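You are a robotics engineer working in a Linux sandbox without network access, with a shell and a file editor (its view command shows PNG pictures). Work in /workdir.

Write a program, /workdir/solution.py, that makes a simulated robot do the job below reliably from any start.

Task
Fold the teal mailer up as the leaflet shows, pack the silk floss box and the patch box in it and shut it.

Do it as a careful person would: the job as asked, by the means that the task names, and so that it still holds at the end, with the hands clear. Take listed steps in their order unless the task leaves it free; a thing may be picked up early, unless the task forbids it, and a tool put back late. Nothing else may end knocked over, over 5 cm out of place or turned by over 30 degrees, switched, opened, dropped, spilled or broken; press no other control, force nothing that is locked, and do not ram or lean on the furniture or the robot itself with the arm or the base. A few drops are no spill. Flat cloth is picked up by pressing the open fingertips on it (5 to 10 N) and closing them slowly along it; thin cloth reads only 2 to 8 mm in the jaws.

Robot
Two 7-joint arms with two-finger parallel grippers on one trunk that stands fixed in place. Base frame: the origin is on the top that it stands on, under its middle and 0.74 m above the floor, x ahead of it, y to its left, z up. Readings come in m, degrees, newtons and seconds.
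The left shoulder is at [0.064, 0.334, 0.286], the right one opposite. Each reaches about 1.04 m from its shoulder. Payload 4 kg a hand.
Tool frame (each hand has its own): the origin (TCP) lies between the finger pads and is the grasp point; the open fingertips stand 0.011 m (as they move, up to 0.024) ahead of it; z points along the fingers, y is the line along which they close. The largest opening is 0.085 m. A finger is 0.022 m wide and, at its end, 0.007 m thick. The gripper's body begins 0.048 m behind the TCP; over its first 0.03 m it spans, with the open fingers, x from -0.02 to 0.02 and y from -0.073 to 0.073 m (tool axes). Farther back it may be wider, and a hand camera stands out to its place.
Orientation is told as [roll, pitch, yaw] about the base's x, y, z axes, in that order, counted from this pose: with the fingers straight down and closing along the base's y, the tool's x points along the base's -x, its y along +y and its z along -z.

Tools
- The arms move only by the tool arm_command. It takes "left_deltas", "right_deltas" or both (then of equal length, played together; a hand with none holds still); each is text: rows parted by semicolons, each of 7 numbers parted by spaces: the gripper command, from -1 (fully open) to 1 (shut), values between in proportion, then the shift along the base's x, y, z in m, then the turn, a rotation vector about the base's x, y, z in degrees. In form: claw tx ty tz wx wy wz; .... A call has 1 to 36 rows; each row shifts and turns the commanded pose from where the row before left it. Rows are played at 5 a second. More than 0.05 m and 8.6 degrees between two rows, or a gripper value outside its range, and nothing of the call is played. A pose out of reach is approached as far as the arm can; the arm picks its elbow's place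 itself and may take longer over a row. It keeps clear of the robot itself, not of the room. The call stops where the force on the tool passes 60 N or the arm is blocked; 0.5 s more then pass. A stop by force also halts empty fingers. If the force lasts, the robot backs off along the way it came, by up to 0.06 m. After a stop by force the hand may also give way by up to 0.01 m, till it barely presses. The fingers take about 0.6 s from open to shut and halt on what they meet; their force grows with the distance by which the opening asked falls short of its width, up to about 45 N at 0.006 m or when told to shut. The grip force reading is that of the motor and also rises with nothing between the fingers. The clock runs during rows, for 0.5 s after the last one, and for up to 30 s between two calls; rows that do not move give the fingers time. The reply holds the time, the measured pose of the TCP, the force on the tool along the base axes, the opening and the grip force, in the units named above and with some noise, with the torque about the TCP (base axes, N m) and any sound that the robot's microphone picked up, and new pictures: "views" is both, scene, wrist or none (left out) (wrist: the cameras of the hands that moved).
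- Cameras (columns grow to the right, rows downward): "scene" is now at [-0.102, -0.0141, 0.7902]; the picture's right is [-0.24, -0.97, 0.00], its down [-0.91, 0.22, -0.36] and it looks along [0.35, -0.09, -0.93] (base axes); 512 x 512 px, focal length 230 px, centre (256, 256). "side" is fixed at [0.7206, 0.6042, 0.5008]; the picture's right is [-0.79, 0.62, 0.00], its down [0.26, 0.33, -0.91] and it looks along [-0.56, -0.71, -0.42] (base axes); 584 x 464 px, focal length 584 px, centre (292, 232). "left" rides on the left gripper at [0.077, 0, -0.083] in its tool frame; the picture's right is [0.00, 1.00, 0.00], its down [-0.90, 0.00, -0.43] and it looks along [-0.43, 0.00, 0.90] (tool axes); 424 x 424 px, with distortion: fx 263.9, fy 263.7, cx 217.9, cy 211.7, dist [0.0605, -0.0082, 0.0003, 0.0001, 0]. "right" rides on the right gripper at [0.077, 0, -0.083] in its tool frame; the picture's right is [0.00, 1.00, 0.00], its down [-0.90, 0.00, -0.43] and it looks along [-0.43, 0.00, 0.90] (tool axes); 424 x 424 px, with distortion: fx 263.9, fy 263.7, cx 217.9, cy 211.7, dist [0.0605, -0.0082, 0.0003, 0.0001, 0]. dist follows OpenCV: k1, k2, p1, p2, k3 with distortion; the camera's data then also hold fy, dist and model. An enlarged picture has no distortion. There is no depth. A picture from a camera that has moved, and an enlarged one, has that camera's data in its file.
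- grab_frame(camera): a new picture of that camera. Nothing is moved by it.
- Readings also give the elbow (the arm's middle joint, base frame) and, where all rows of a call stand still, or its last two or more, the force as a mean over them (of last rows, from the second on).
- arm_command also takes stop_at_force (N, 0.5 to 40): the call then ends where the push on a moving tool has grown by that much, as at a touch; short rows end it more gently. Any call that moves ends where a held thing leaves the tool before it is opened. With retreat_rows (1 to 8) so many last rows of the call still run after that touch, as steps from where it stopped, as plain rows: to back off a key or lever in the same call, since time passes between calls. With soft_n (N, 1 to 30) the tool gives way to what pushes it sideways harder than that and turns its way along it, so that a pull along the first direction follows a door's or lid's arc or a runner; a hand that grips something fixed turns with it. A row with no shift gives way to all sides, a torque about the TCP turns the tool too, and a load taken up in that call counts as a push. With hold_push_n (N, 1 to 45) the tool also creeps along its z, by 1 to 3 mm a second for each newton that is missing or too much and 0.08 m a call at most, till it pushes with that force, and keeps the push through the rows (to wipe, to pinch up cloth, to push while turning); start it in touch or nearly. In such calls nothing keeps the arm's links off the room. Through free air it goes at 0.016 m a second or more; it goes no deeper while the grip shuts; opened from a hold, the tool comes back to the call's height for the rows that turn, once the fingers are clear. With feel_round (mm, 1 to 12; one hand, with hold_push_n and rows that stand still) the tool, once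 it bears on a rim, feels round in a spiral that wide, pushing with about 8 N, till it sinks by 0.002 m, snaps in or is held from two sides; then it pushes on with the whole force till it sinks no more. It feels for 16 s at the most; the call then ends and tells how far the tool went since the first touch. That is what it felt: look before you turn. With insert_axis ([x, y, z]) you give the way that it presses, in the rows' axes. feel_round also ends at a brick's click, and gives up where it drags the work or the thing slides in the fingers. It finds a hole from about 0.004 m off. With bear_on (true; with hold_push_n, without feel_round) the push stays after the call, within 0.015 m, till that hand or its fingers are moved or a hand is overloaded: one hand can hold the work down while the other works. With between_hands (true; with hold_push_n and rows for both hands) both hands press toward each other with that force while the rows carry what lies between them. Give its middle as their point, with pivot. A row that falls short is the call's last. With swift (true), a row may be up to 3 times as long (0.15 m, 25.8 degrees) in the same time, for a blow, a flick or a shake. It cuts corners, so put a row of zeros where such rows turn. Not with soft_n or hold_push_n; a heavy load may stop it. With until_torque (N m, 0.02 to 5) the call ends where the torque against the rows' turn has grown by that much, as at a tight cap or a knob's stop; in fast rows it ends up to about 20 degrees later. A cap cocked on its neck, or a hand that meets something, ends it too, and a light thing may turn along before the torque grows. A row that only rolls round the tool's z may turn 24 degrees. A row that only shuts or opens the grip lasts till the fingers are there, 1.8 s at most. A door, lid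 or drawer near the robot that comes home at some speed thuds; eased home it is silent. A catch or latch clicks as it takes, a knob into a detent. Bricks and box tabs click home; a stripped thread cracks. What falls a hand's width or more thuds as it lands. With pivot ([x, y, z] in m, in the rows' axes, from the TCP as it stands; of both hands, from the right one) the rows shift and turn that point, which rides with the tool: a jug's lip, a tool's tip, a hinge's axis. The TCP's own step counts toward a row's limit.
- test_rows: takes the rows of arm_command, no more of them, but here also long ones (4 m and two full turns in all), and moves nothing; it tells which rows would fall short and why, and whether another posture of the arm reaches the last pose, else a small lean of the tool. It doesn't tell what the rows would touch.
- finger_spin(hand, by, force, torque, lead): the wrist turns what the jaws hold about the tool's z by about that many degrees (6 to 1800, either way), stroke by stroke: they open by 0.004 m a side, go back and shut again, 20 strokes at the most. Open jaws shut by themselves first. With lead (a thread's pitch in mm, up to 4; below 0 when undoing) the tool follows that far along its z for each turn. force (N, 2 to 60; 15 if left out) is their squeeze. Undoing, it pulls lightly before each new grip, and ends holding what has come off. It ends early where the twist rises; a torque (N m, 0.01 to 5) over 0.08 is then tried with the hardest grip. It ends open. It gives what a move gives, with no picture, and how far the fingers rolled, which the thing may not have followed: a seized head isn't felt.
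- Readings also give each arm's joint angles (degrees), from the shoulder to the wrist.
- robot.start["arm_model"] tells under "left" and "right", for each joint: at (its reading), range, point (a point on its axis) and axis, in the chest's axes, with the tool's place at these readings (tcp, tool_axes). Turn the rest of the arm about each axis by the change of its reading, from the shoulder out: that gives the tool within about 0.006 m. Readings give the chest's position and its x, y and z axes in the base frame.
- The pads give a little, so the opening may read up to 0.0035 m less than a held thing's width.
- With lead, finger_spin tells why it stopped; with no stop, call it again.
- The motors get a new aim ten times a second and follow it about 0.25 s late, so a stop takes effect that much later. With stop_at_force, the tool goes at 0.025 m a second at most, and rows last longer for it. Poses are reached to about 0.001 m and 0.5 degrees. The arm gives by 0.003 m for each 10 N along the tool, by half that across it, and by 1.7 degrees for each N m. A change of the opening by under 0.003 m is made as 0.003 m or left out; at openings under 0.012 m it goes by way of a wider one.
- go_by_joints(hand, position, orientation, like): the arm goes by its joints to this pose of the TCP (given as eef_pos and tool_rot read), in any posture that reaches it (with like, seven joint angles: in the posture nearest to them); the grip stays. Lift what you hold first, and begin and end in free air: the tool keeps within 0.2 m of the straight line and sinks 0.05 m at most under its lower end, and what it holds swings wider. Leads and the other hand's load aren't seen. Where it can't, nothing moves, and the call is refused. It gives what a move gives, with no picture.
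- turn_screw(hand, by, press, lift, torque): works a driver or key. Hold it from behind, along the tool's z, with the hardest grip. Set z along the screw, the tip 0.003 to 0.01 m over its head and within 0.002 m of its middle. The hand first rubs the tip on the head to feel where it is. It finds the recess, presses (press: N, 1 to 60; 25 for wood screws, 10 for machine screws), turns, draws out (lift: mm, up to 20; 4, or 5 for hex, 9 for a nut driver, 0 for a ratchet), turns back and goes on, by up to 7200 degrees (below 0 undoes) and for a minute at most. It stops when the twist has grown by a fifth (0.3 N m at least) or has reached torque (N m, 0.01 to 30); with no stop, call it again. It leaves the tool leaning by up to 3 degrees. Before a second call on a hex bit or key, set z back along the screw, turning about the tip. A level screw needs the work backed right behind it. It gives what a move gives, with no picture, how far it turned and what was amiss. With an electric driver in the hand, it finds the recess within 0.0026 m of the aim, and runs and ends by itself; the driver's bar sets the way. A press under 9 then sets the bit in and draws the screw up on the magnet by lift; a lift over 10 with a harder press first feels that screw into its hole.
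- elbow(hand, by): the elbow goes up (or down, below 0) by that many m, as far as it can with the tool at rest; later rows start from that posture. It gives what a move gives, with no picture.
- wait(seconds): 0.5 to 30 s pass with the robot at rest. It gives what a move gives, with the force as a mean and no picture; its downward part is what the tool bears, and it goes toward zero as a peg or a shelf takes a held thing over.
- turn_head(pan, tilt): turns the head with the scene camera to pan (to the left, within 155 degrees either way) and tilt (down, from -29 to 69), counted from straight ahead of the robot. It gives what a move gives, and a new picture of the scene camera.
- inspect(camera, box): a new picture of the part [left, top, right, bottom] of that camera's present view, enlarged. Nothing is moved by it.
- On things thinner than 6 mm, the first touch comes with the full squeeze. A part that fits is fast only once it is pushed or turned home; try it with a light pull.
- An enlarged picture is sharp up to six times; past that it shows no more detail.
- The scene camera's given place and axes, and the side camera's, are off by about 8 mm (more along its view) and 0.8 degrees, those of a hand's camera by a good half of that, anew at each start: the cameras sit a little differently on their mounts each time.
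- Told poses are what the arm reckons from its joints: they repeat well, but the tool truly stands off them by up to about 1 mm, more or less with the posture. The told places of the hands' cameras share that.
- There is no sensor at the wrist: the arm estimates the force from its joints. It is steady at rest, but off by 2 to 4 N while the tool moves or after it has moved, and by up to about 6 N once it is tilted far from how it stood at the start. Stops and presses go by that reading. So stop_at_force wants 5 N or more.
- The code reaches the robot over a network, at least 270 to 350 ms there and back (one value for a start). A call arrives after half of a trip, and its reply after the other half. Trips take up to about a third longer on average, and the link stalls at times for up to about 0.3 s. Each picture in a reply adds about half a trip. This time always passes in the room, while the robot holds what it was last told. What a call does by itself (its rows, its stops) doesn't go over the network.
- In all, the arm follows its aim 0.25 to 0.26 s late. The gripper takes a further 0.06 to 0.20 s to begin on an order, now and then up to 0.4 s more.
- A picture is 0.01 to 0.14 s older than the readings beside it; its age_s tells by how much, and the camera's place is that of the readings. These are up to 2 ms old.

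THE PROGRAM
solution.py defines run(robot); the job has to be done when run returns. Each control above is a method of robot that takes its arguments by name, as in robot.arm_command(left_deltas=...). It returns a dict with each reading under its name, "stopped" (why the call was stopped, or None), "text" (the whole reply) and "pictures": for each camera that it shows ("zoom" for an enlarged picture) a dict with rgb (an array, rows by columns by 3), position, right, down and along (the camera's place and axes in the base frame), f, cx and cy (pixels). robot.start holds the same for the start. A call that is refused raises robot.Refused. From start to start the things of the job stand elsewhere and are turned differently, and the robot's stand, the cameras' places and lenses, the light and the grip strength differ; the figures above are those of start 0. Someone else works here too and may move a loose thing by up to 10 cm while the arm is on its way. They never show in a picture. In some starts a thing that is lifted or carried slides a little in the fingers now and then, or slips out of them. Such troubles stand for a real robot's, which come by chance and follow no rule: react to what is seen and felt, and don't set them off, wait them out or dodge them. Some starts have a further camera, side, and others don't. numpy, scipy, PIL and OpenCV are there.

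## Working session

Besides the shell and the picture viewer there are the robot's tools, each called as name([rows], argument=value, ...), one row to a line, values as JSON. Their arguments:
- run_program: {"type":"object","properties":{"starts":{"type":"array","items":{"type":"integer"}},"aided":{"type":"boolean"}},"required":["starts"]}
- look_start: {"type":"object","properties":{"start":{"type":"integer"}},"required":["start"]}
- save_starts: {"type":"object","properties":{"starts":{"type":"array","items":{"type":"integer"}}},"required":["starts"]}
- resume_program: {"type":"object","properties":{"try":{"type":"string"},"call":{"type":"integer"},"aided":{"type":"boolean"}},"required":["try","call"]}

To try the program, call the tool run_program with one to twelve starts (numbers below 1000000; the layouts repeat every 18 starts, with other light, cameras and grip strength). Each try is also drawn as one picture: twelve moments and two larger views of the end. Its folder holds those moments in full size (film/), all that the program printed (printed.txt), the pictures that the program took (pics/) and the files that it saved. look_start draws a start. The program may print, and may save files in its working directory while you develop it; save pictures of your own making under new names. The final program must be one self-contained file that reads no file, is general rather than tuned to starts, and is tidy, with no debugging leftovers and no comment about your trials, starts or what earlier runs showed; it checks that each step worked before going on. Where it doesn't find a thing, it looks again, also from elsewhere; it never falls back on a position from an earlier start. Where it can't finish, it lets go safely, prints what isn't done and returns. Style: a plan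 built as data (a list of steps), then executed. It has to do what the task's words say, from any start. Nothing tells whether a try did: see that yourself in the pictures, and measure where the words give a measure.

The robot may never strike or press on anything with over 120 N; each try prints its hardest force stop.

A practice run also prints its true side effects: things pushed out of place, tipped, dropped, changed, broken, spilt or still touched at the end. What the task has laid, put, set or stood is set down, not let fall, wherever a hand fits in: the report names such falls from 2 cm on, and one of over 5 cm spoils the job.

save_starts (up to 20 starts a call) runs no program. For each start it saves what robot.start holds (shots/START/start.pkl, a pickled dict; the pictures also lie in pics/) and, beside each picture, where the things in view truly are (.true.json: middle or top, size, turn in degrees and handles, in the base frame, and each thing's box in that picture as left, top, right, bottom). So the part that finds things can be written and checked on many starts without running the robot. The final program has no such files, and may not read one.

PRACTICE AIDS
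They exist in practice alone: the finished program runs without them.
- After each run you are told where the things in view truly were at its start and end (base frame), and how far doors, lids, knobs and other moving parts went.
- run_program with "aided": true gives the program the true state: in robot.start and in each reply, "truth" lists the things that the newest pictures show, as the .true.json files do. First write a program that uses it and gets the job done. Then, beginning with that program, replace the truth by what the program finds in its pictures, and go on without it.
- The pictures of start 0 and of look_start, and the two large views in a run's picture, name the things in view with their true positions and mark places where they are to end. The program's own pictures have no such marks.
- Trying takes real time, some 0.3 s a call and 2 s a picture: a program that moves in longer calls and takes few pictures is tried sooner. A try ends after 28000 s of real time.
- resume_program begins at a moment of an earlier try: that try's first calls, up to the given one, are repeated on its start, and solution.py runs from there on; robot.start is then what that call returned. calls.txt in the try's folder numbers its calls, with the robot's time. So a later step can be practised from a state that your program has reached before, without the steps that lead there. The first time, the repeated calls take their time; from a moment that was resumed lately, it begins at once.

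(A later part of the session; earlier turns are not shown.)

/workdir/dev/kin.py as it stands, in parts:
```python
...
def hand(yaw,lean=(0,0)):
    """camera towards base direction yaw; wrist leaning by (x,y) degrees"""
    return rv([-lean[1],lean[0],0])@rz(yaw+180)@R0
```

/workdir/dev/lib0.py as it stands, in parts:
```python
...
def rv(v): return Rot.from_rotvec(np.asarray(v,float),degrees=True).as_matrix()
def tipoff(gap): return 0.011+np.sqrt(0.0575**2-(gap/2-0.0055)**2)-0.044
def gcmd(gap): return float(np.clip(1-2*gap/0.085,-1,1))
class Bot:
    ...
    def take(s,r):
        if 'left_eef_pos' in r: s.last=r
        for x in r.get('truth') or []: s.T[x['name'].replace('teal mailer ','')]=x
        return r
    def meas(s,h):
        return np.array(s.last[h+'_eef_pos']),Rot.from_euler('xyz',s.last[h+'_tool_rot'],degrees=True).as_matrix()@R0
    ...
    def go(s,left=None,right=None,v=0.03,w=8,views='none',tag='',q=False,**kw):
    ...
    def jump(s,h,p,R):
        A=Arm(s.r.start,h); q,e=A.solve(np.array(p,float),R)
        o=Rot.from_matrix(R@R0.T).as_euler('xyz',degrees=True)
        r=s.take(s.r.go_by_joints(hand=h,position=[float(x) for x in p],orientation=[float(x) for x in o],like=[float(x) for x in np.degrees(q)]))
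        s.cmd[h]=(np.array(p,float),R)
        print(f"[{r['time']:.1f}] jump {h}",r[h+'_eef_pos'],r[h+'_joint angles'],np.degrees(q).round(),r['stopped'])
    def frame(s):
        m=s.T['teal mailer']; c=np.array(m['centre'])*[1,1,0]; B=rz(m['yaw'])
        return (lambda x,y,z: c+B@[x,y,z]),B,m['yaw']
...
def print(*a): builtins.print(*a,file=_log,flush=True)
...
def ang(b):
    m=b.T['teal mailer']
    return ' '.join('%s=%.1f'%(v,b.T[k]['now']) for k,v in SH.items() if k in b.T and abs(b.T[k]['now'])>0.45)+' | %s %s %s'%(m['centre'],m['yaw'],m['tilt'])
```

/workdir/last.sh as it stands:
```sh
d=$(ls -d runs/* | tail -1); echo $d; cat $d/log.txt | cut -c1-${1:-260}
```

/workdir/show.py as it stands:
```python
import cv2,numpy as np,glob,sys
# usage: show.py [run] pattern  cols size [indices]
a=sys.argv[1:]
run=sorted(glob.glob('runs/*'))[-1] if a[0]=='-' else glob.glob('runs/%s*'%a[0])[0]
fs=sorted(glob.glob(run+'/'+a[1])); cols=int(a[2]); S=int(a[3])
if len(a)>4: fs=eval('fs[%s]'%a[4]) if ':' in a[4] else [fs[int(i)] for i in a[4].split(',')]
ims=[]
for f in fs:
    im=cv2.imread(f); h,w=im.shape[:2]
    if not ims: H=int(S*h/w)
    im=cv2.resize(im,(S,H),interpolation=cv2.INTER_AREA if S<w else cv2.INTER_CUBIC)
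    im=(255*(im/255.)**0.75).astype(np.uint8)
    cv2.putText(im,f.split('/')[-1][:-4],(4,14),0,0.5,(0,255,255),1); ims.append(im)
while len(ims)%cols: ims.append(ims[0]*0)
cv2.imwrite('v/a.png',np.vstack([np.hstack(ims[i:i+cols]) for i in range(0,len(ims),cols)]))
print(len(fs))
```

View /workdir/runs/002_start12/pics/002_zoom.png

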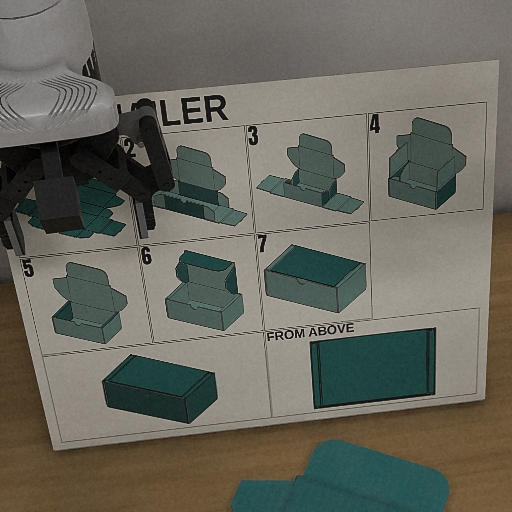

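View /workdir/runs/002_start12/pics/004_zoom.png

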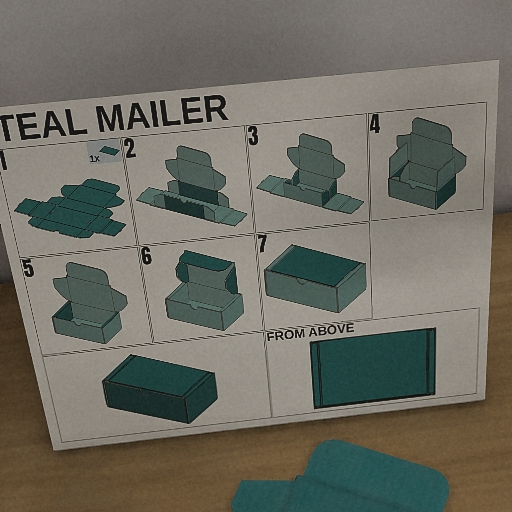

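View /workdir/runs/016_start4/pics/009_zoom.png

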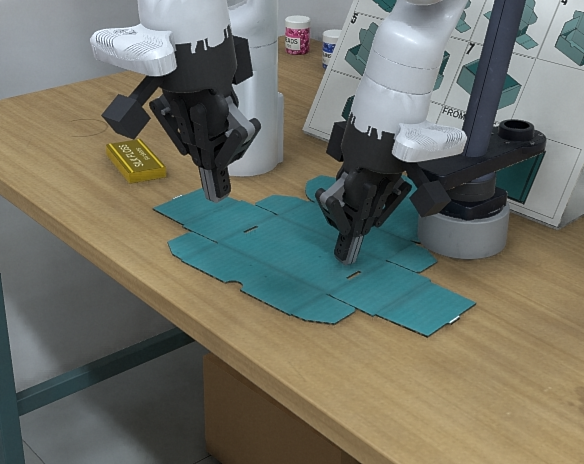

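View /workdir/v/m0.png

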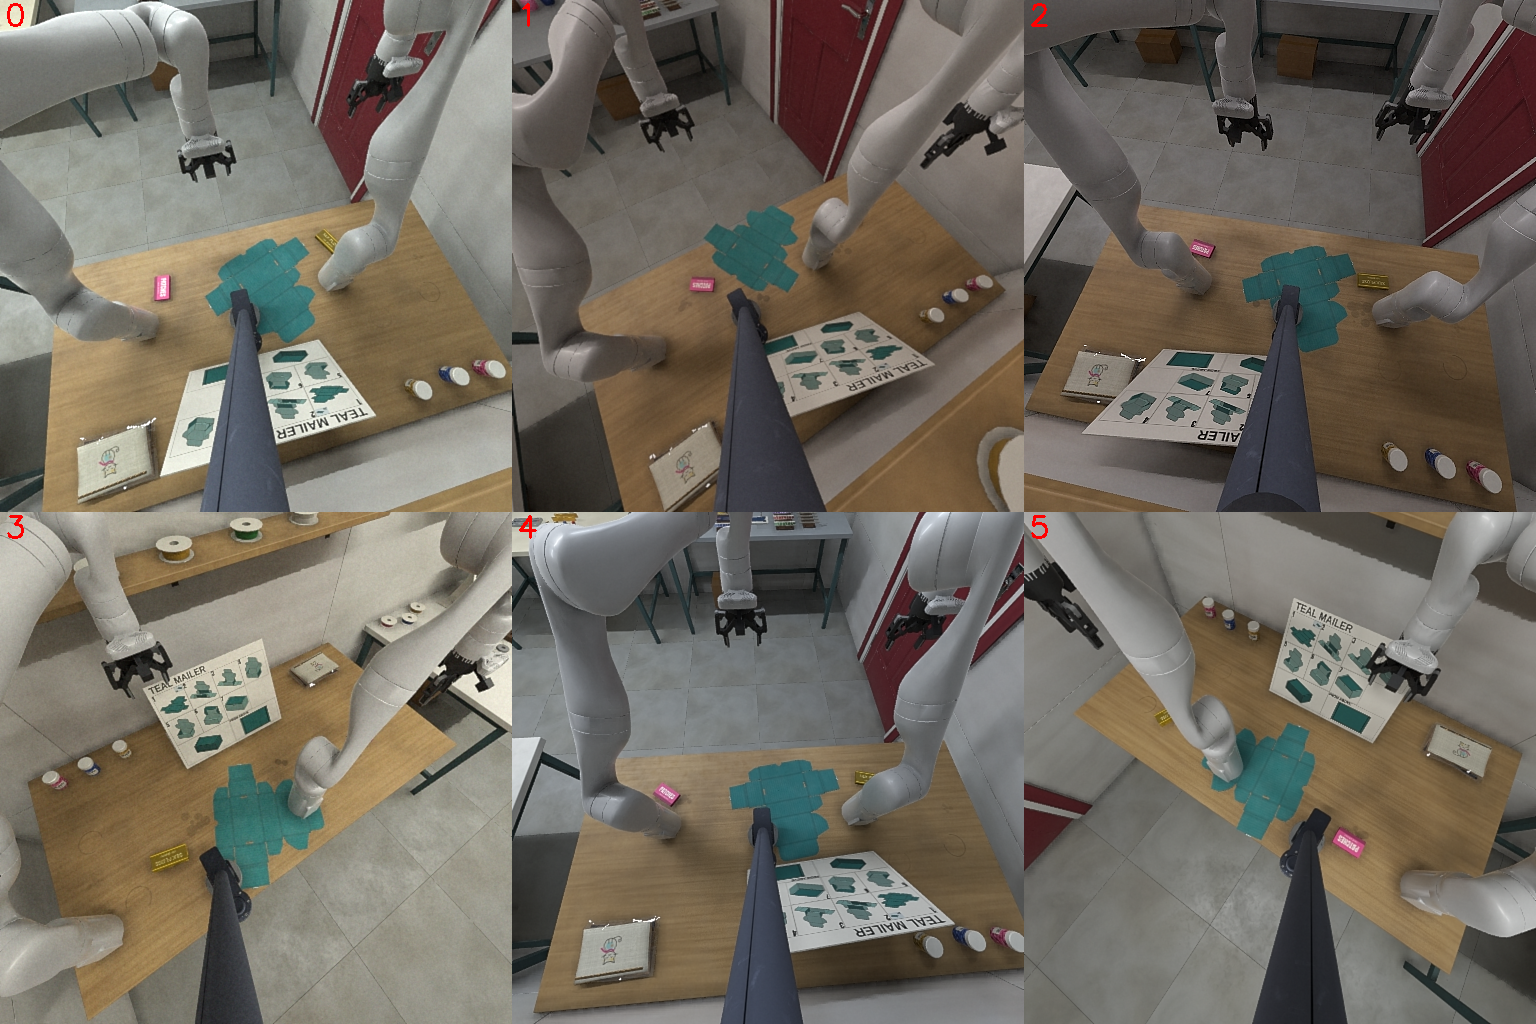

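```bash
cd /workdir; for r in 009 010 011 012 013; do echo == $r; grep -v '^\[' runs/${r}*/log.txt | cut -c1-200 | head -14; done; python3 - <<'E'
import json,glob,pickle,numpy as np
for s in range(18):
    T={}
    for f in glob.glob(f'shots/{s}/pics/*.true.json'):
        for t in json.load(open(f))['things']: T[t['name']]=t
    st=pickle.load(open(f'shots/{s}/start.pkl','rb'))
    o=[]
    for k,t in T.items():
        if k.startswith('teal mailer ') : continue
        c=t.get('centre') or t.get('top')
        if abs(c[0])<0.8 and abs(c[1])<0.9 and c[2]>-0.1: o.append('%s(%.2f,%.2f,%.0f)'%(k.split()[-1][:4] if 'box' not in k else k[:4],c[0],c[1],t.get('yaw',0)))
    print(s,' '.join(o))
E
```

```text
== 009
side 3 0.002
   ANG {'front wall': 1.5} ([0.166, -0.089, 0.002], 97.0, 0) 16
   ANG {'front wall': 2.9} ([0.166, -0.089, 0.002], 97.0, 0) 16
   ANG {'front wall': 5.5} ([0.166, -0.089, 0.002], 97.0, 0) 16
   ANG {} ([0.166, -0.089, 0.002], 97.0, 0) 16
   ANG {} ([0.166, -0.089, 0.002], 97.0, 0) 16
   ANG {} ([0.166, -0.089, 0.002], 97.0, 0) 16
side 3 0.0035
   ANG {'front wall': 1.5} ([0.166, -0.089, 0.002], 97.0, 0) 16
   ANG {'front wall': 2.6} ([0.166, -0.09, 0.002], 97.0, 0) 16
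   ANG {'front wall': 6.0} ([0.166, -0.09, 0.002], 97.0, 0) 16
   ANG {'front wall': 10.9} ([0.166, -0.09, 0.002], 97.0, 0) 16
   ANG {} ([0.166, -0.09, 0.002], 97.0, 0) 16
   ANG {} ([0.166, -0.09, 0.002], 97.0, 0) 16
== 010
lean,push,follow,n 0 0.002 0 10
   ANG {} ([0.166, -0.09, 0.002], 97.0, 0) 16
   ANG {} ([0.166, -0.09, 0.002], 97.0, 0) 16
lean,push,follow,n 0 0.002 1 10
   ANG {} ([0.165, -0.09, 0.002], 97.0, 0) 16
   ANG {} ([0.165, -0.09, 0.002], 97.0, 0) 16
lean,push,follow,n 2 0.002 1 10
   ANG {} ([0.165, -0.091, 0.002], 97.0, 0) 16
   ANG {} ([0.165, -0.091, 0.002], 97.0, 0) 16
lean,push,follow,n 2 0.002 1 25
   ANG {} ([0.165, -0.091, 0.002], 96.0, 0) 16
   ANG {} ([0.165, -0.091, 0.002], 96.0, 0) 16
lean,push,follow,n 2 0.0035 1 10
   ANG {} ([0.164, -0.092, 0.002], 96.0, 0) 16
== 011
lean,push,follow 0 0.002 0
  0 [0.1] 0.1 [1.5, 1.8, 0.0] [ 0.2 -1.9  0.6]
  3 [2.3] 2.3 [4.6, -0.5, -0.2] [ 0.3 -2.  -0.3]
  6 [5.6] 5.6 [3.7, 0.0, -1.8] [-0.  -1.7  0.1]
  9 [7.6] 7.6 [4.4, -0.9, -2.2] [-0.2 -2.  -0.7]
  12 [-0.0] -0.0 [-1.6, -2.6, -1.2] [ 0.3 -0.  -0.4]
   ANG {} ([0.166, -0.09, 0.002], 97.0, 0) 16
lean,push,follow 2 0.002 1
  0 [-0.0] -0.0 [4.4, -0.4, -0.8] [-0.1 -1.9  0.2]
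  3 [2.6] 2.6 [2.7, -1.1, -2.8] [ 0.2 -1.8  0.1]
  6 [4.8] 4.8 [4.0, 0.3, -2.9] [ 0.2 -1.6 -0.4]
  9 [7.1] 7.0 [2.5, -0.6, -3.2] [-0.2 -1.7  0.1]
  12 [-0.0] -0.0 [-2.2, 2.5, -2.6] [-0.2  0.6 -0.1]
   ANG {} ([0.165, -0.09, 0.002], 97.0, 0) 16
== 012
    ['right hand out of reach, approached as far as the arm can: row 7 (row 7: joint 4 at its end (1 is at the shoulder); short by 0.018 m and 0.0 degrees)']
   ANG {} ([0.171, -0.132, 0.002], -153.0, 0) 16
20 lO=0.5 | [0.164, -0.136, 0.002] -152.0 0 [-0.7, -1.6, 0.1] [0.16, 0.05, -0.07]
   back  | [0.164, -0.136, 0.002] -152.0 0
40  | [0.164, -0.136, 0.002] -152.0 0 [0.0, -2.5, -0.6] [0.22, 0.27, -0.14]
   back  | [0.164, -0.136, 0.002] -152.0 0
60  | [0.164, -0.136, 0.002] -152.0 0 [-0.5, -2.6, -1.2] [0.14, 0.23, -0.25]
   ANG {} ([0.164, -0.136, 0.002], -152.0, 0) 16
   back  | [0.164, -0.136, 0.002] -152.0 0
80  | [0.164, -0.136, 0.002] -152.0 0 [-0.5, -0.6, 0.6] [0.12, 0.12, 0.03]
   ANG {} ([0.164, -0.136, 0.002], -152.0, 0) 16
   back  | [0.164, -0.136, 0.002] -152.0 0
100  | [0.164, -0.136, 0.002] -152.0 0 [0.2, -1.4, -0.1] [0.15, 0.29, -0.08]
   ANG {} ([0.164, -0.136, 0.002], -152.0, 0) 16
== 013
0 mail(0.14,-0.08,110) silk(0.19,-0.37,-155) patc(0.17,0.26,173)
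1 mail(0.19,-0.12,-154) silk(0.14,-0.56,18) patc(0.18,0.09,57)
2 mail(0.14,-0.02,114) silk(0.16,-0.28,93) patc(0.18,0.35,81)
3 mail(0.12,-0.15,155) silk(0.14,0.11,77) patc(0.14,-0.68,-105) reel(0.59,-0.28,-90) leaf(0.48,-0.28,-90) pot(0.57,0.09,-83) pot(0.57,0.21,-104)
4 mail(0.17,-0.09,97) silk(0.18,-0.41,-105) patc(0.17,0.34,-126)
5 mail(0.12,0.18,10) silk(0.11,0.62,160) patc(0.06,-0.11,91) leaf(0.49,0.18,-88) reel(0.59,0.22,-90) pouc(0.53,-0.28,-91)
6 mail(0.18,0.18,133) silk(0.12,-0.13,-51) patc(0.21,0.39,-179)
7 mail(0.11,-0.16,72) silk(0.07,0.23,5) patc(0.11,-0.58,-88) reel(0.59,-0.18,-90) leaf(0.51,-0.28,-88) pot(0.57,0.19,-83)
8 mail(0.14,0.09,-77) silk(0.18,0.37,-110) patc(0.09,-0.20,-135) leaf(0.47,0.18,-76) reel(0.59,0.48,-91) pot(0.57,0.49,-83)
9 mail(0.11,0.15,-175) silk(0.17,-0.27,-117) patc(0.18,0.39,-107)
10 mail(0.20,-0.26,112) silk(0.14,-0.59,169) patc(0.25,-0.01,79)
11 mail(0.15,0.15,73) silk(0.25,-0.20,-2) patc(0.05,0.55,35)
12 mail(0.16,-0.07,-121) silk(0.19,0.22,-108) patc(0.17,-0.31,-159) leaf(0.52,-0.10,-93) reel(0.59,-0.27,-96) pouc(0.53,-0.58,-91) pot(0.57,0.29,-83)
13 mail(0.15,0.12,139) silk(0.14,-0.15,-159) patc(0.20,0.44,-103)
14 mail(0.20,0.04,-176) silk(0.19,0.25,-159) patc(0.04,-0.21,-172) leaf(0.51,-0.19,-88) reel(0.59,0.48,-86) pot(0.57,0.29,-83) pot(0.57,0.41,-104)
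15 mail(0.15,-0.09,171) silk(0.09,0.12,-119) patc(0.07,-0.55,1) leaf(0.45,-0.25,-109) pot(0.57,0.09,-83) reel(0.59,0.08,-91) pot(0.57,0.21,-104)
16 mail(0.13,0.15,144) silk(0.13,-0.16,113) patc(0.20,0.37,-79)
17 mail(0.07,-0.18,-93) silk(0.26,0.01,13) patc(0.20,-0.40,70) leaf(0.52,-0.08,-89) pouc(0.53,-0.68,-91) reel(0.59,-0.18,-90) pot(0.57,0.19,-83)
```

```bash
cd /workdir; for r in 014 015; do echo == $r; grep -v '^\[' runs/${r}*/log.txt | cut -c1-200 | head -24; done; python3 - <<'E'
import pickle,numpy as np
st=pickle.load(open('shots/0/start.pkl','rb'))
print(st.keys()); print(st['arm_model']['left'])
for s in range(18):
    st=pickle.load(open(f'shots/{s}/start.pkl','rb'))
    print(s,st['left_eef_pos'],st['right_eef_pos'],st['chest position'],st['arm_model']['left']['point'][0],st['head pan, tilt'], np.round(st['pictures']['scene']['position'],3))
E
```

```text
== 014
    ['right hand out of reach, approached as far as the arm can: row 10 (row 10: joint 6 at its end (1 is at the shoulder); short by 0.027 m and 4.0 degrees)']
   ANG {} ([0.194, -0.116, 0.002], -154.0, 0) 16
20  | [0.194, -0.116, 0.002] -154.0 0 [1.4, -1.2, -1.1] [0.04, 0.34, -0.46]
   back  | [0.194, -0.117, 0.002] -154.0 0 [2.7, -1.4, 1.6]
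40  | [0.194, -0.117, 0.002] -154.0 0 [2.4, 1.2, -0.4] [-0.03, 0.24, -0.22]
   back  | [0.194, -0.117, 0.002] -154.0 0 [2.1, -1.3, 2.7]
60  | [0.194, -0.117, 0.002] -154.0 0 [1.5, 0.3, 1.0] [-0.05, -0.08, -0.13]
   ANG {} ([0.194, -0.117, 0.002], -154.0, 0) 16
   back  | [0.194, -0.117, 0.002] -154.0 0 [3.1, 1.4, 0.9]
80  | [0.194, -0.117, 0.002] -154.0 0 [2.4, -0.5, 0.6] [0.19, 0.4, -0.24]
   ANG {} ([0.194, -0.117, 0.002], -154.0, 0) 16
   back  | [0.194, -0.117, 0.002] -154.0 0 [1.9, 0.8, 2.8]
100  | [0.195, -0.117, 0.002] -154.0 0 [2.3, 0.6, 0.6] [0.08, 0.34, -0.19]
   ANG {} ([0.195, -0.117, 0.002], -154.0, 0) 16
   back  | [0.195, -0.117, 0.002] -154.0 0 [2.5, 0.4, -0.5]
120  | [0.195, -0.117, 0.002] -154.0 0 [1.3, -0.4, 0.3] [0.18, 0.23, -0.25]
   ANG {} ([0.195, -0.117, 0.002], -154.0, 0) 16
   back  | [0.195, -0.117, 0.002] -154.0 0 [1.6, -0.2, 3.0]
 | [0.195, -0.118, 0.002] -154.0 0
   ANG {} ([0.195, -0.118, 0.002], -154.0, 0) 16
== 015
   ANG {} ([0.166, -0.089, 0.002], 97.0, 0) 16
0.001 0.07 0.005 [0.028 0.021 0.   ] [0.02  0.009 0.   ] 98.0 [-0.2, -0.1, 2.4] [-0.7, -2.1, 4.7]
-0.003 0.07 0.005 [0.027 0.022 0.   ] [0.022 0.011 0.   ] 99.0 [0.9, 2.5, 11.6] [-5.0, -3.0, 9.8]
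    ['stopped in row 1 (left hand): the held thing left the tool; the commanded pose is now the measured one']
-0.003 0 0.005 [0.025 0.024 0.   ] [0.015 0.012 0.   ] 100.0 [-1.5, 2.0, 11.9] [-1.8, -1.8, 10.3]
0.001 0 0.005 [0.025 0.025 0.   ] [0.012 0.011 0.   ] 100.0 [-0.5, 0.4, 4.2] [-0.7, -3.2, 6.2]
0.001 0.07 0.02 [0.024 0.025 0.   ] [0.011 0.009 0.   ] 101.0 [0.4, -0.6, 3.3] [-2.1, -1.5, 4.9]
0.001 0.07 0.002 [0.02  0.024 0.   ] [0.015 0.012 0.   ] 102.0 [-1.4, 0.5, 3.9] [-2.2, -3.2, 6.1]
   ANG {} ([0.262, -0.024, 0.002], 102.0, 0) 16
15 F=15.4 B=3.8 rO=1.1 | [0.261, -0.025, 0.005] 101.0 4 [1.2, 1.1, -5.1] [-0.38, 0.09, 0.03]
   back F=6.9 rO=0.9 | [0.259, -0.027, 0.002] 100.0 0 [1.1, 1.4, -3.8]
30 F=21.5 B=5.0 rO=1.3 | [0.259, -0.027, 0.006] 100.0 5 [0.5, -0.8, -5.5] [-0.15, -0.04, -0.09]
   back F=7.4 rO=1.0 | [0.259, -0.027, 0.002] 99.0 0 [-0.3, -0.5, -0.2]
45 F=32.7 B=4.8 rO=1.2 | [0.258, -0.028, 0.005] 99.0 5 [2.3, -1.1, -6.0] [-0.12, 0.25, 0.0]
   back F=13.3 B=0.5 rO=1.1 | [0.258, -0.027, 0.002] 99.0 0 [0.4, 1.1, -1.1]
60 F=46.3 B=3.7 rO=1.1 | [0.258, -0.028, 0.005] 98.0 4 [2.1, -0.2, -0.1] [-0.07, -0.21, -0.01]
   back F=20.6 B=0.5 rO=1.1 | [0.258, -0.028, 0.002] 99.0 0 [-1.2, 2.0, -1.5]
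90 F=77.0 B=1.5 rO=1.0 | [0.256, -0.03, 0.003] 97.0 1 [3.0, -1.7, -3.0] [0.05, -0.04, -0.06]
   ANG {'front wall': 77.1, 'right outer wall': 1.0, 'back wall': 1.2} ([0.256, -0.03, 0.002], 97.0, 1) 16
   back F=38.2 B=0.5 rO=1.0 | [0.255, -0.03, 0.002] 96.0 0 [-0.6, 0.5, -3.0]
120 F=102.7 rO=0.8 | [0.254, -0.031, 0.002] 95.0 0 [2.0, 2.9, -1.0] [-0.2, 0.12, 0.18]
   ANG {'front wall': 102.7, 'right outer wall': 0.8} ([0.254, -0.031, 0.002], 95.0, 0) 16
   back F=52.4 rO=0.8 | [0.254, -0.031, 0.002] 95.0 0 [-0.5, 1.0, -1.3]
140 F=115.6 rO=0.8 | [0.254, -0.031, 0.002] 95.0 0 [1.2, 2.7, 0.4] [-0.17, 0.09, 0.14]
dict_keys(['stopped', 'text', 'time', 'left_eef_pos', 'left_tool_rot', 'left_contact_force', 'left_ft_torque', 'left_finger_gap', 'left_grip_force', 'left_joint angles', 'left_elbow', 'right_eef_pos', 'right_tool_rot', 'right_contact_force', 'right_ft_torque', 'right_finger_gap', 'right_grip_force', 'right_joint angles', 'right_elbow', 'chest position', 'chest axes', 'head pan, tilt', 'pictures', 'arm_model'])
{'at': [41.71, 22.56, -7.11, 83.93, 2.85, 73.64, 130.92], 'range': [[-175.0, 175.0], [-126.0, 126.0], [-175.0, 175.0], [2.0, 145.0], [-175.0, 175.0], [-117.0, 117.0], [-175.0, 175.0]], 'point': [[0.06, 0.33, -0.1283], [0.0636, 0.334, 0.0], [0.1281, 0.2851, 0.1943], [0.1836, 0.2271, 0.3889], [0.3098, 0.0717, 0.3306], [0.3763, -0.0052, 0.3009], [0.3763, -0.0054, 0.1334]], 'axis': [[0.0, 0.0, -1.0], [0.6654, 0.7465, 0.0], [0.2864, -0.2553, 0.9235], [0.7456, 0.6647, -0.0475], [0.6286, -0.7252, -0.281], [0.7557, 0.655, 0.0002], [0.0006, -0.0003, -1.0]], 'slides': [False, False, False, False, False, False, False], 'tcp': [0.3764, -0.0054, -0.0086], 'tool_axes': [[-1.0, 0.0001, -0.0006], [0.0001, 1.0, -0.0003], [0.0006, -0.0003, -1.0]]}
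0 [0.3767, -0.0055, 0.2772] [0.4765, -0.5097, 0.3009] [-0.0001, -0.0, 0.2859] [0.06, 0.33, -0.1283] [-13.7, 68.8] [-0.102 -0.014  0.79 ]
1 [0.5394, -0.0648, 0.2901] [0.0621, -0.6769, 0.324] [0.0001, -0.0003, 0.2858] [0.06, 0.33, -0.1283] [-31.1, 68.8] [-0.109 -0.031  0.79 ]
2 [0.4189, 0.1894, 0.299] [0.4939, -0.2264, 0.3178] [-0.0, -0.0001, 0.2858] [0.06, 0.33, -0.1283] [9.5, 68.8] [-0.101  0.01   0.789]
3 [0.4528, -0.0807, 0.335] [0.0647, -0.8011, 0.2337] [0.0001, 0.0, 0.2858] [0.06, 0.33, -0.1283] [-32.9, 61.6] [-0.101 -0.038  0.798]
4 [0.543, 0.0258, 0.3177] [0.5109, -0.4755, 0.3063] [-0.0001, -0.0001, 0.2859] [0.06, 0.33, -0.1283] [-4.0, 66.4] [-0.097 -0.004  0.793]
5 [0.0617, 0.6767, 0.3424] [0.3759, 0.0242, 0.2825] [-0.0, 0.0, 0.286] [0.06, 0.33, -0.1283] [33.1, 68.8] [-0.11   0.032  0.79 ]
6 [0.4305, 0.4568, 0.2654] [0.3741, 0.0408, 0.2446] [0.0, 0.0, 0.286] [0.06, 0.33, -0.1283] [11.2, 66.4] [-0.098  0.012  0.793]
7 [0.3743, -0.0429, 0.3101] [0.062, -0.6772, 0.3163] [0.0, 0.0001, 0.2859] [0.06, 0.33, -0.1283] [-29.3, 68.8] [-0.108 -0.029  0.79 ]
8 [0.4196, 0.5286, 0.333] [0.3756, 0.0232, 0.2653] [-0.0, -0.0001, 0.2859] [0.06, 0.33, -0.1283] [8.2, 65.8] [-0.097  0.009  0.793]
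9 [0.3522, 0.5185, 0.3428] [0.4527, 0.0796, 0.2952] [-0.0, 0.0001, 0.2859] [0.06, 0.33, -0.1283] [5.7, 63.7] [-0.093  0.007  0.796]
10 [0.543, -0.0239, 0.2888] [0.0642, -0.8012, 0.2888] [0.0, -0.0001, 0.2856] [0.06, 0.33, -0.1283] [-43.7, 57.7] [-0.106 -0.052  0.803]
11 [0.0641, 0.801, 0.2374] [0.3751, 0.0219, 0.2375] [0.0, 0.0001, 0.2858] [0.06, 0.33, -0.1283] [25.6, 68.8] [-0.106  0.026  0.79 ]
12 [0.4586, 0.042, 0.2537] [0.4192, -0.446, 0.2805] [-0.0, -0.0001, 0.286] [0.06, 0.33, -0.1283] [-11.0, 63.8] [-0.094 -0.013  0.796]
13 [0.4505, 0.5822, 0.3156] [0.3709, 0.0608, 0.2639] [0.0, -0.0001, 0.2859] [0.06, 0.33, -0.1283] [14.0, 69.6] [-0.103  0.014  0.789]
14 [0.4633, 0.2843, 0.299] [0.4392, -0.1364, 0.2796] [-0.0001, -0.0, 0.2858] [0.06, 0.33, -0.1283] [2.3, 68.8] [-0.1    0.002  0.79 ]
15 [0.3758, -0.015, 0.2475] [0.0647, -0.8005, 0.2772] [0.0001, 0.0001, 0.2858] [0.06, 0.33, -0.1283] [-22.7, 63.9] [-0.099 -0.026  0.796]
16 [0.437, 0.5136, 0.3079] [0.3718, 0.0568, 0.2921] [0.0001, -0.0001, 0.2858] [0.06, 0.33, -0.1283] [14.2, 68.8] [-0.102  0.015  0.79 ]
17 [0.3762, -0.0092, 0.2972] [0.4339, -0.4859, 0.2779] [0.0001, 0.0001, 0.2858] [0.06, 0.33, -0.1283] [-32.3, 64.9] [-0.105 -0.035  0.794]
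```

```bash
cd /workdir; cat > dev/lib1.py <<'E'
UP=np.array([0,0,1.]); EX=np.array([1.,0,0]); EY=np.array([0,1.,0])
def unit(v): v=np.asarray(v,float); return v/np.linalg.norm(v)
def sn(a): return np.sin(np.radians(a))
def cs(a): return np.cos(np.radians(a))
def axes(z,cam):
    z=unit(z); x=unit(cam-z*np.dot(cam,z)); return np.c_[x,np.cross(z,x),z]
def at(p,R,gap=0,off=(0,0,0)):
    return (np.array(p,float)-R@(np.array(off,float)+[0,0,tipoff(gap)]),R,gcmd(gap))
def zoom(b,cam,p,size=0.3):
    c=b.r.start['pictures'][cam] if cam in b.r.start.get('pictures',{}) else b.cams[cam]
    d=np.array(p)-c['position']; z=d@c['along']; u=c['cx']+c['f']*(d@c['right'])/z; v=c['cy']+c['f']*(d@c['down'])/z; r=c['f']*size/2/z
    H,W=c['rgb'].shape[:2]
    return b.take(b.r.inspect(camera=cam,box=[int(max(0,u-r)),int(max(0,v-r)),int(min(W,u+r)),int(min(H,v+r))]))
def press(b,h,p,R,gap=0,depth=0.008):
    p=np.array(p)*[1,1,0]
    b.go(**{h:[at(p+0.06*UP,R,gap),at(p+0.008*UP,R,gap)]},q=1)
    b.go(**{h:[at(p-depth*UP,R,gap)]*2},v=0.004)
def fold(b,h,hinge,out,cam,L,lean0=4,lean1=25,push=0.007,gap=0.025,r=0.042,top=170,steps=None,side=0,v=0.008,look=None):
    """edge lift and over-fold"""
    def ori(phi): 
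        z=-(UP*cs(phi)+out*sn(phi))*cs(side)-cam*sn(side); return axes(z,cam)
    def wp(u,z,phi):
        R=ori(phi); s=np.sign(R[:,1]@out); return at(hinge+out*u+UP*z,R,gap,(0,s*gap/2,0))
    def corner():
        p,R=b.meas(h); s=np.sign(R[:,1]@out); c=p+R@[0,s*gap/2,tipoff(gap)]-hinge; return np.array([c@out,c[2]])
    z0=-0.0003
    b.go(**{h:[wp(L+0.008,0.05,lean0),wp(L+0.008,0.006,lean0)]},q=1)
    b.go(**{h:[wp(L+0.008,z0,lean0),wp(L-push,z0,lean0),wp(L-push,z0,lean0)]},v=0.004)
    c=corner(); print('edge',c,L); du=c[0]+0.0007-L
    def path(t):
        phi=lean0+(lean1-lean0)*min(1,t/20)
        d=np.array([cs(t),sn(t)]); n=np.array([sn(t),-cs(t)]); H=np.array([du,0.0015])
        E=H+L*d+0.0015*n
        pre=np.interp(t,[0,20,45,60],[push,push,0.003,0.002])
        nrm=np.array([-cs(phi),sn(phi)]); dn=np.array([-sn(phi),-cs(phi)])
        if t<=90-phi:
            sl=np.interp(t,[25,90-lean1],[0,L-r])
            w=np.interp(t,[20,45],[0,1])
            C=E+sl*dn+pre*((1-w)*-d+w*nrm)
        else:
            C=H+r*d+(0.0015-0.002)*n
            C=C+0.0047*n*max(0,n@nrm*-1*0+(n@-nrm<0)*(n@nrm))
        return wp(C[0],C[1],phi)
    ts=list(range(0,30,5))+list(range(30,top+1,10)); last=-1
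    for s in steps or [top]:
        b.go(**{h:[path(t) for t in ts if last<t<=s]},v=v,q=1); last=s
        print(' ',s,ang(b),b.last[h+'_contact_force'],((b.meas(h)[0]-b.cmd[h][0])*1e3).round(1))
        if look and s in look: zoom(b,'side',hinge,0.25)
    b.go(**{h:[path(t) for t in range(top,69,-20)]+[wp(0.04,0.09,lean1)]},v=0.02,q=1)
    print('rest',ang(b))
E
cat > mk.sh <<'E'
cat dev/lib0.py dev/kin.py dev/lib1.py dev/$1.py > solution.py
E
cat > dev/e4.py <<'E'
def run(robot):
    b=Bot(robot); W,B,yaw=b.frame(); X,Y=B[:,0],B[:,1]
    b.go(left=[(None,None,1)]*3,right=[(None,None,gcmd(0.025))]*3,q=1)
    b.jump('left',[0.22,0.0,0.2],hand(80))
    zoom(b,'side',W(0,0,0),0.4)
    press(b,'left',W(0.06,0.032,0),hand(80,(-5,10)))
    b.jump('right',[0.32,-0.14,0.15],hand(-83))
    fold(b,'right',W(-0.04,-0.0475,0),-Y,-X,0.0565,steps=[25,60,90,120,140,150,160,170],look=[60,170])
    zoom(b,'side',W(0,0,0),0.3)
E
sh mk.sh e4
```

```text
(no output)
```

run_program(starts=[4], aided=true)

```text
start 4: the program ran to its end; ended at 46 s after 20 calls; force stops 0; side effects: gift mailer is still touched; picture: runs/017_start4/film.png
truly, at the start (base frame, m): teal mailer middle [0.166, -0.089, 0.002], turned 97.0 degrees; silk floss box middle [0.177, -0.412, 0.008], turned -105.0 degrees; teal mailer inside top [0.162, -0.09, 0.003], turned 97.0 degrees; patch box middle [0.168, 0.343, 0.008], turned -126.0 degrees; teal mailer right front ear middle [0.227, 0.02, 0.002], turned to -0.0 degrees (shut 90.0, open 0.0); teal mailer front wall middle [0.241, -0.08, 0.002], turned to 0.0 degrees (shut 90.0, open 0.0)
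truly, at the end (base frame, m): teal mailer middle [0.166, -0.09, 0.002], turned 97.0 degrees; silk floss box middle [0.177, -0.412, 0.008], turned -105.0 degrees; teal mailer inside top [0.162, -0.09, 0.003], turned 97.0 degrees; patch box middle [0.168, 0.343, 0.008], turned -126.0 degrees; teal mailer right back ear middle [0.08, 0.001, 0.002], turned to 0.1 degrees (shut 90.0, open 0.0); teal mailer right outer wall middle [0.152, 0.021, 0.002], turned to 0.1 degrees (shut 90.0, open 0.0); teal mailer back wall middle [0.09, -0.099, 0.002], turned to 0.1 degrees (shut 90.0, open 0.0); teal mailer right wall top middle [0.148, 0.053, 0.002], turned to -0.0 degrees (shut 90.0, open 0.0); teal mailer right front ear middle [0.228, 0.019, 0.002], turned to 0.0 degrees (shut 90.0, open 0.0); teal mailer right inner wall middle [0.145, 0.084, 0.002], turned to -0.0 degrees (shut 90.0, open 0.0); teal mailer front wall middle [0.241, -0.081, 0.002], turned to -0.0 degrees (shut 90.0, open 0.0); teal mailer right lid wing middle [0.005, -0.016, 0.002], turned to -0.0 degrees (shut 90.0, open 0.0); teal mailer left front ear middle [0.252, -0.181, 0.002], turned to -0.0 degrees (shut 90.0, open 0.0); teal mailer lid middle [0.017, -0.108, 0.002], turned to -0.0 degrees (shut 90.0, open 0.0); teal mailer left outer wall middle [0.18, -0.201, 0.002], turned to -0.0 degrees (shut 90.0, open 0.0); teal mailer left back ear middle [0.104, -0.199, 0.002], turned to 0.0 degrees (shut 90.0, open 0.0)
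truly, parts that move: teal mailer right front ear turns from 90 (shut) to 0 (open) degrees: -0 at the start, -0 to -0 on the way, 0 at the end; teal mailer front wall turns from 90 (shut) to 0 (open) degrees: 0 at the start, 0 to 0 on the way, -0 at the end; teal mailer right outer wall turns from 90 (shut) to 0 (open) degrees: -0 at the start, -0 to 0.1 on the way, 0.1 at the end; teal mailer right wall top turns from 90 (shut) to 0 (open) degrees: -0 at the start, -0 to -0 on the way, -0 at the end; teal mailer right inner wall turns from 90 (shut) to 0 (open) degrees: -0 at the start, -0 to -0 on the way, -0 at the end; teal mailer right back ear turns from 90 (shut) to 0 (open) degrees: 0 at the start, 0 to 0.1 on the way, 0.1 at the end; teal mailer back wall turns from 90 (shut) to 0 (open) degrees: -0 at the start, -0 to 0.1 on the way, 0.1 at the end; teal mailer left front ear turns from 90 (shut) to 0 (open) degrees: -0 at the start, -0 to -0 on the way, -0 at the end
```

```bash
cd /workdir; sh last.sh; python3 show.py - 'pics/*zoom.png' 3 400 1:
```

```text
runs/017_start4
[17.4] jump left [0.2202, -0.0002, 0.1999] [66.6, 15.3, 3.1, 110.2, -0.7, 54.7, -143.0] [  64.   15.    1.  110.   -0.   55. -144.] None
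[22]  l [ 0.127  -0.0333  0.0036] e [ 0.1 -0.1 11.6] 0.2 F [-0.4, 5.9, 29.7] 0.0 
[25.8] jump right [0.3201, -0.1392, 0.1502] [38.2, 15.2, 2.4, 122.4, -0.6, 42.4, -118.2] [  36.   15.    1.  122.   -0.   42. -119.] None
[30]  r [ 0.2579 -0.1173  0.0034] e [2.9 1.1 2.8] 0.7 F [3.7, 0.1, 5.2] 0.0255 
edge [0.0528 0.0026] 0.0565
  25  | [0.166, -0.09, 0.002] 97.0 0 [0.2, 1.3, -0.3] [ 0.   0.  -0.1]
  60  | [0.166, -0.09, 0.002] 97.0 0 [0.0, 0.7, 1.0] [-0.6  0.2  0.2]
  90  | [0.166, -0.09, 0.002] 97.0 0 [-0.3, -0.1, -1.1] [ 0.2 -0.4  0.4]
  120  | [0.166, -0.09, 0.002] 97.0 0 [-1.1, 1.3, -2.0] [-0.1  0.   0.2]
  140  | [0.166, -0.09, 0.002] 97.0 0 [1.0, 1.2, -1.0] [ 0.3 -0.3 -0.2]
  150  | [0.166, -0.09, 0.002] 97.0 0 [-0.4, 0.3, -0.9] [-0.3 -0.2 -0.5]
  160  | [0.166, -0.09, 0.002] 97.0 0 [-0.3, -0.7, -2.0] [-0.5  0.5  0.3]
  170  | [0.166, -0.09, 0.002] 97.0 0 [-0.6, 1.4, -0.7] [-0.6 -0.2  0.1]
rest  | [0.166, -0.09, 0.002] 97.0 0
3
```

```bash
cd /workdir; python3 - <<'E'
s=open('dev/lib1.py').read()
i=s.index('def fold(')
s=s[:i]+'''def fold(b,h,hinge,out,cam,L,lean0=0,lean1=25,push=0.007,gap=0.0,r=0.042,top=170,steps=None,side=0,v=0.008,look=None,z0=-0.0003,rate=20):
    """edge lift and over-fold; gap 0: side face, else inner pad"""
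    th=0.0047 if gap else 0.022
    def ori(phi):
        return rv(np.cross(UP,out)*phi)@axes(-UP,cam)
    def off(R): return (0,np.sign(R[:,1]@out)*gap/2,0) if gap else (-np.sign(R[:,0]@out)*0.011,0,0)
    def wp(u,z,phi):
        R=ori(phi); return at(hinge+out*u+UP*z,R,gap,off(R))
    def corner():
        p,R=b.meas(h); c=p+R@(np.array(off(R))+[0,0,tipoff(gap)])-hinge; return np.array([c@out,c[2]])
    z0+=th*sn(lean0)
    b.go(**{h:[wp(L+0.008,0.05,lean0),wp(L+0.008,0.006,lean0)]},q=1)
    b.go(**{h:[wp(L+0.008,z0,lean0),wp(L-push,z0,lean0),wp(L-push,z0,lean0)]},v=0.004)
    c=corner(); print('edge',c,L); du=c[0]+0.0003-L
    def path(t):
        phi=lean0+(lean1-lean0)*min(1,t/rate)
        d=np.array([cs(t),sn(t)]); n=np.array([sn(t),-cs(t)]); H=np.array([du,0.0015])
        E=H+L*d+(0.0015-z0)*n
        pre=np.interp(t,[0,20,45,60],[push,push,0.003,0.002])
        nrm=np.array([-cs(phi),sn(phi)]); dn=np.array([-sn(phi),-cs(phi)])
        if t<=90-phi:
            sl=np.interp(t,[25,90-lean1],[0,L-r])
            w=np.interp(t,[20,45],[0,1])
            C=E+sl*dn+pre*((1-w)*-d+w*nrm)
        else:
            C=H+r*d+(0.0015-0.002)*n+th*n*max(0,n@nrm)
        return wp(C[0],C[1],phi)
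    ts=list(range(0,30,5))+list(range(30,top+1,10)); last=-1
    for s in steps or [top]:
        b.go(**{h:[path(t) for t in ts if last<t<=s]},v=v,q=1); last=s
        print(' ',s,ang(b),b.last[h+'_contact_force'],((b.meas(h)[0]-b.cmd[h][0])*1e3).round(1))
        if look and s in look: zoom(b,'side',hinge,0.25)
        if s<40 and not any(t.get('now',0)>5 for t in b.T.values()): print('FAIL'); b.go(**{h:[wp(L+0.008,0.05,lean0)]},q=1); return False
    b.go(**{h:[path(t) for t in range(top,69,-20)]+[wp(0.04,0.09,lean1)]},v=0.02,q=1)
    print('rest',ang(b)); return True
'''
open('dev/lib1.py','w').write(s)
E
cat > dev/e4.py <<'E'
def run(robot):
    b=Bot(robot); W,B,yaw=b.frame(); X,Y=B[:,0],B[:,1]
    b.go(left=[(None,None,1)]*3,right=[(None,None,1)]*3,q=1)
    b.jump('left',[0.22,0.0,0.2],hand(80))
    zoom(b,'side',W(0,0,0),0.4)
    press(b,'left',W(0.06,0.032,0),hand(80,(-5,10)))
    b.jump('right',[0.32,-0.14,0.15],hand(7))
    k=dict(steps=[10,25,60,90,120,140,150,160,170],look=[60,170])
    H=W(-0.04,-0.0475,0)
    fold(b,'right',H,-Y,-Y,0.0565,**k) or fold(b,'right',H,-Y,-Y,0.0565,push=0.01,**k) or fold(b,'right',H,-Y,-X,0.0565,gap=0.045,lean0=6,**k)
    zoom(b,'side',W(0,0,0),0.3)
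E
sh mk.sh e4
```

```text
(no output)
```

run_program(starts=[4], aided=true)

```text
start 4: the program ran to its end; ended at 53 s after 20 calls; force stops 0; side effects: gift mailer is still touched; picture: runs/018_start4/film.png
truly, at the start (base frame, m): teal mailer middle [0.166, -0.089, 0.002], turned 97.0 degrees; silk floss box middle [0.177, -0.412, 0.008], turned -105.0 degrees; teal mailer inside top [0.162, -0.09, 0.003], turned 97.0 degrees; patch box middle [0.168, 0.343, 0.008], turned -126.0 degrees; teal mailer right front ear middle [0.227, 0.02, 0.002], turned to -0.0 degrees (shut 90.0, open 0.0); teal mailer front wall middle [0.241, -0.08, 0.002], turned to 0.0 degrees (shut 90.0, open 0.0)
truly, at the end (base frame, m): teal mailer middle [0.157, -0.095, 0.002], turned 91.0 degrees; silk floss box middle [0.177, -0.412, 0.008], turned -105.0 degrees; teal mailer inside top [0.153, -0.095, 0.003], turned 91.0 degrees; patch box middle [0.168, 0.343, 0.008], turned -126.0 degrees; teal mailer right back ear middle [0.081, 0.004, 0.002], turned to 0.1 degrees (shut 90.0, open 0.0); teal mailer right outer wall middle [0.155, 0.017, 0.002], turned to 0.2 degrees (shut 90.0, open 0.0); teal mailer front wall middle [0.233, -0.093, 0.002], turned to 0.8 degrees (shut 90.0, open 0.0); teal mailer back wall middle [0.081, -0.096, 0.002], turned to 0.1 degrees (shut 90.0, open 0.0); teal mailer right wall top middle [0.154, 0.049, 0.002], turned to -0.0 degrees (shut 90.0, open 0.0); teal mailer left front ear middle [0.233, -0.194, 0.002], turned to -0.0 degrees (shut 90.0, open 0.0); teal mailer right front ear middle [0.23, 0.007, 0.002], turned to 0.0 degrees (shut 90.0, open 0.0); teal mailer right inner wall middle [0.154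, 0.08, 0.002], turned to -0.0 degrees (shut 90.0, open 0.0); teal mailer right lid wing middle [0.005, -0.005, 0.002], turned to 0.0 degrees (shut 90.0, open 0.0); teal mailer lid middle [0.006, -0.097, 0.002], turned to -0.1 degrees (shut 90.0, open 0.0); teal mailer left outer wall middle [0.159, -0.207, 0.002], turned to 0.0 degrees (shut 90.0, open 0.0); teal mailer left back ear middle [0.084, -0.196, 0.002], turned to -0.0 degrees (shut 90.0, open 0.0)
truly, parts that move: teal mailer right front ear turns from 90 (shut) to 0 (open) degrees: -0 at the start, -0 to -0 on the way, 0 at the end; teal mailer front wall turns from 90 (shut) to 0 (open) degrees: 0 at the start, 0 to 6.3 on the way, 0.8 at the end; teal mailer right outer wall turns from 90 (shut) to 0 (open) degrees: -0 at the start, -0 to 0.2 on the way, 0.2 at the end; teal mailer right wall top turns from 90 (shut) to 0 (open) degrees: -0 at the start, -0 to -0 on the way, -0 at the end; teal mailer right inner wall turns from 90 (shut) to 0 (open) degrees: -0 at the start, -0 to -0 on the way, -0 at the end; teal mailer right back ear turns from 90 (shut) to 0 (open) degrees: 0 at the start, 0 to 0.1 on the way, 0.1 at the end; teal mailer back wall turns from 90 (shut) to 0 (open) degrees: -0 at the start, -0 to 0.1 on the way, 0.1 at the end; teal mailer left front ear turns from 90 (shut) to 0 (open) degrees: -0 at the start, -0 to -0 on the way, -0 at the end
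```

```bash
cd /workdir; sh last.sh; python3 show.py - 'pics/*zoom.png' 3 400 1:
```

```text
runs/018_start4
[17.4] jump left [0.2205, -0.0006, 0.2] [65.8, 15.3, 2.4, 110.1, -0.8, 54.7, -143.0] [  64.   15.    1.  110.   -0.   55. -144.] None
[22]  l [ 0.1271 -0.0336  0.0036] e [ 0.1 -0.4 11.6] 0.4 F [-0.5, 5.5, 30.2] 0.0 
[29.0] jump right [0.3196, -0.1398, 0.1502] [36.5, 15.2, 0.7, 122.4, -0.3, 42.4, -28.8] [ 36.  15.   1. 122.  -0.  42. -29.] None
[33]  r [ 0.283  -0.1161  0.0002] e [ 4.6 -0.6  0.5] 0.7 F [8.2, -4.5, -1.9] 0.0 
edge [0.0543 0.    ] 0.0565
  10  | [0.162, -0.092, 0.002] 94.0 0 [0.6, -0.4, 1.0] [-0.6  0.1  0.2]
FAIL
[39]  r [ 0.2787 -0.1158  0.0001] e [3.5 0.1 0.4] 0.4 F [7.2, -3.0, -0.4] 0.0 
edge [0.0501 0.    ] 0.0565
  10 F=6.3 | [0.157, -0.094, 0.002] 92.0 0 [5.5, -3.7, -2.0] [ 3.8 -0.7  0.1]
  25  | [0.157, -0.094, 0.002] 91.0 0 [-0.3, 1.1, -1.2] [ 0.6 -0.2 -0.1]
FAIL
[50]  r [ 0.2452 -0.1195  0.0029] e [0.3 0.1 0.2] 0.2 F [-0.8, 1.8, -0.6] 0.0455 
edge [0.0498 0.0004] 0.0565
  10 F=0.8 | [0.157, -0.095, 0.002] 91.0 0 [-1.9, 0.7, -1.4] [-0.5  0.   0. ]
FAIL
1
```

```bash
cd /workdir; cat >> dev/lib1.py <<'E'
def push_over(b,h,hinge,out,cam,t0,top,r=0.042,phi=25,steps=None,look=None,th=0.022,L=0.0565):
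    """closed side face pushes a standing flap from t0 to top"""
    R=rv(np.cross(UP,out)*phi)@axes(-UP,cam); off=(-np.sign(R[:,0]@out)*0.011,0,0)
    nrm=np.array([-cs(phi),sn(phi)]); dn=np.array([-sn(phi),-cs(phi)]); H=np.array([0,0.0015])
    def wp(C): return at(hinge+out*C[0]+UP*C[1],R,0,off)
    def pt(t):
        d=np.array([cs(t),sn(t)]); n=np.array([sn(t),-cs(t)])
        if t<=90-phi: return H+L*d+(L-r)*dn
        return H+r*d-0.0005*n+th*n*max(0,n@nrm)
    b.go(**{h:[wp(pt(t0)+[0,0.06]),wp(pt(t0))]},q=1)
    ts=list(range(t0,top,10))+[top]; last=-1
    for s in steps or [top]:
        b.go(**{h:[wp(pt(t)) for t in ts if last<t<=s]},v=0.01,q=1); last=s
        print(' ',s,ang(b),b.last[h+'_contact_force'],((b.meas(h)[0]-b.cmd[h][0])*1e3).round(1))
        if look and s in look: zoom(b,'side',hinge,0.25)
    b.go(**{h:[wp(pt(t)) for t in range(top,69,-20)]+[wp([0.04,0.09])]},v=0.02,q=1)
    print('rest',ang(b))
def lift(b,h,dz=0.07):
    z=b.meas(h)[0][2]+dz
    for i in range(3):
        p=b.cmd[h][0].copy(); p[2]=z
        if not b.go(**{h:[(p,None,None)]},q=1,v=0.02)['stopped']: break
E
cat > dev/e4.py <<'E'
def run(robot):
    b=Bot(robot); W,B,yaw=b.frame(); X,Y=B[:,0],B[:,1]
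    b.go(left=[(None,None,1)]*3,right=[(None,None,1)]*3,q=1)
    b.jump('left',[0.22,0.0,0.2],hand(80))
    zoom(b,'side',W(0,0,0),0.4)
    press(b,'left',W(-0.015,0.03,0),hand(80,(0,10)),depth=0.01)
    b.jump('right',[0.32,-0.14,0.15],hand(7))
    k=dict(steps=[10,25,60,100],look=[60],top=100)
    H=W(-0.035,-0.0475,0)
    ok=fold(b,'right',H,-Y,-Y,0.0565,**k) or fold(b,'right',H,-Y,-Y,0.0565,push=0.01,**k) or fold(b,'right',H,-Y,-X,0.0565,gap=0.045,lean0=6,**k)
    if not ok: return
    lift(b,'left'); W,B,yaw=b.frame(); X,Y=B[:,0],B[:,1]
    press(b,'left',W(0.115,0.032,0),hand(80,(0,5)),depth=0.01)
    push_over(b,'right',W(-0.035,-0.0475,0),-Y,-Y,30,180,steps=[90,120,140,160,170,180],look=[180])
    zoom(b,'side',W(0,0,0),0.3)
E
sh mk.sh e4
```

```text
(no output)
```

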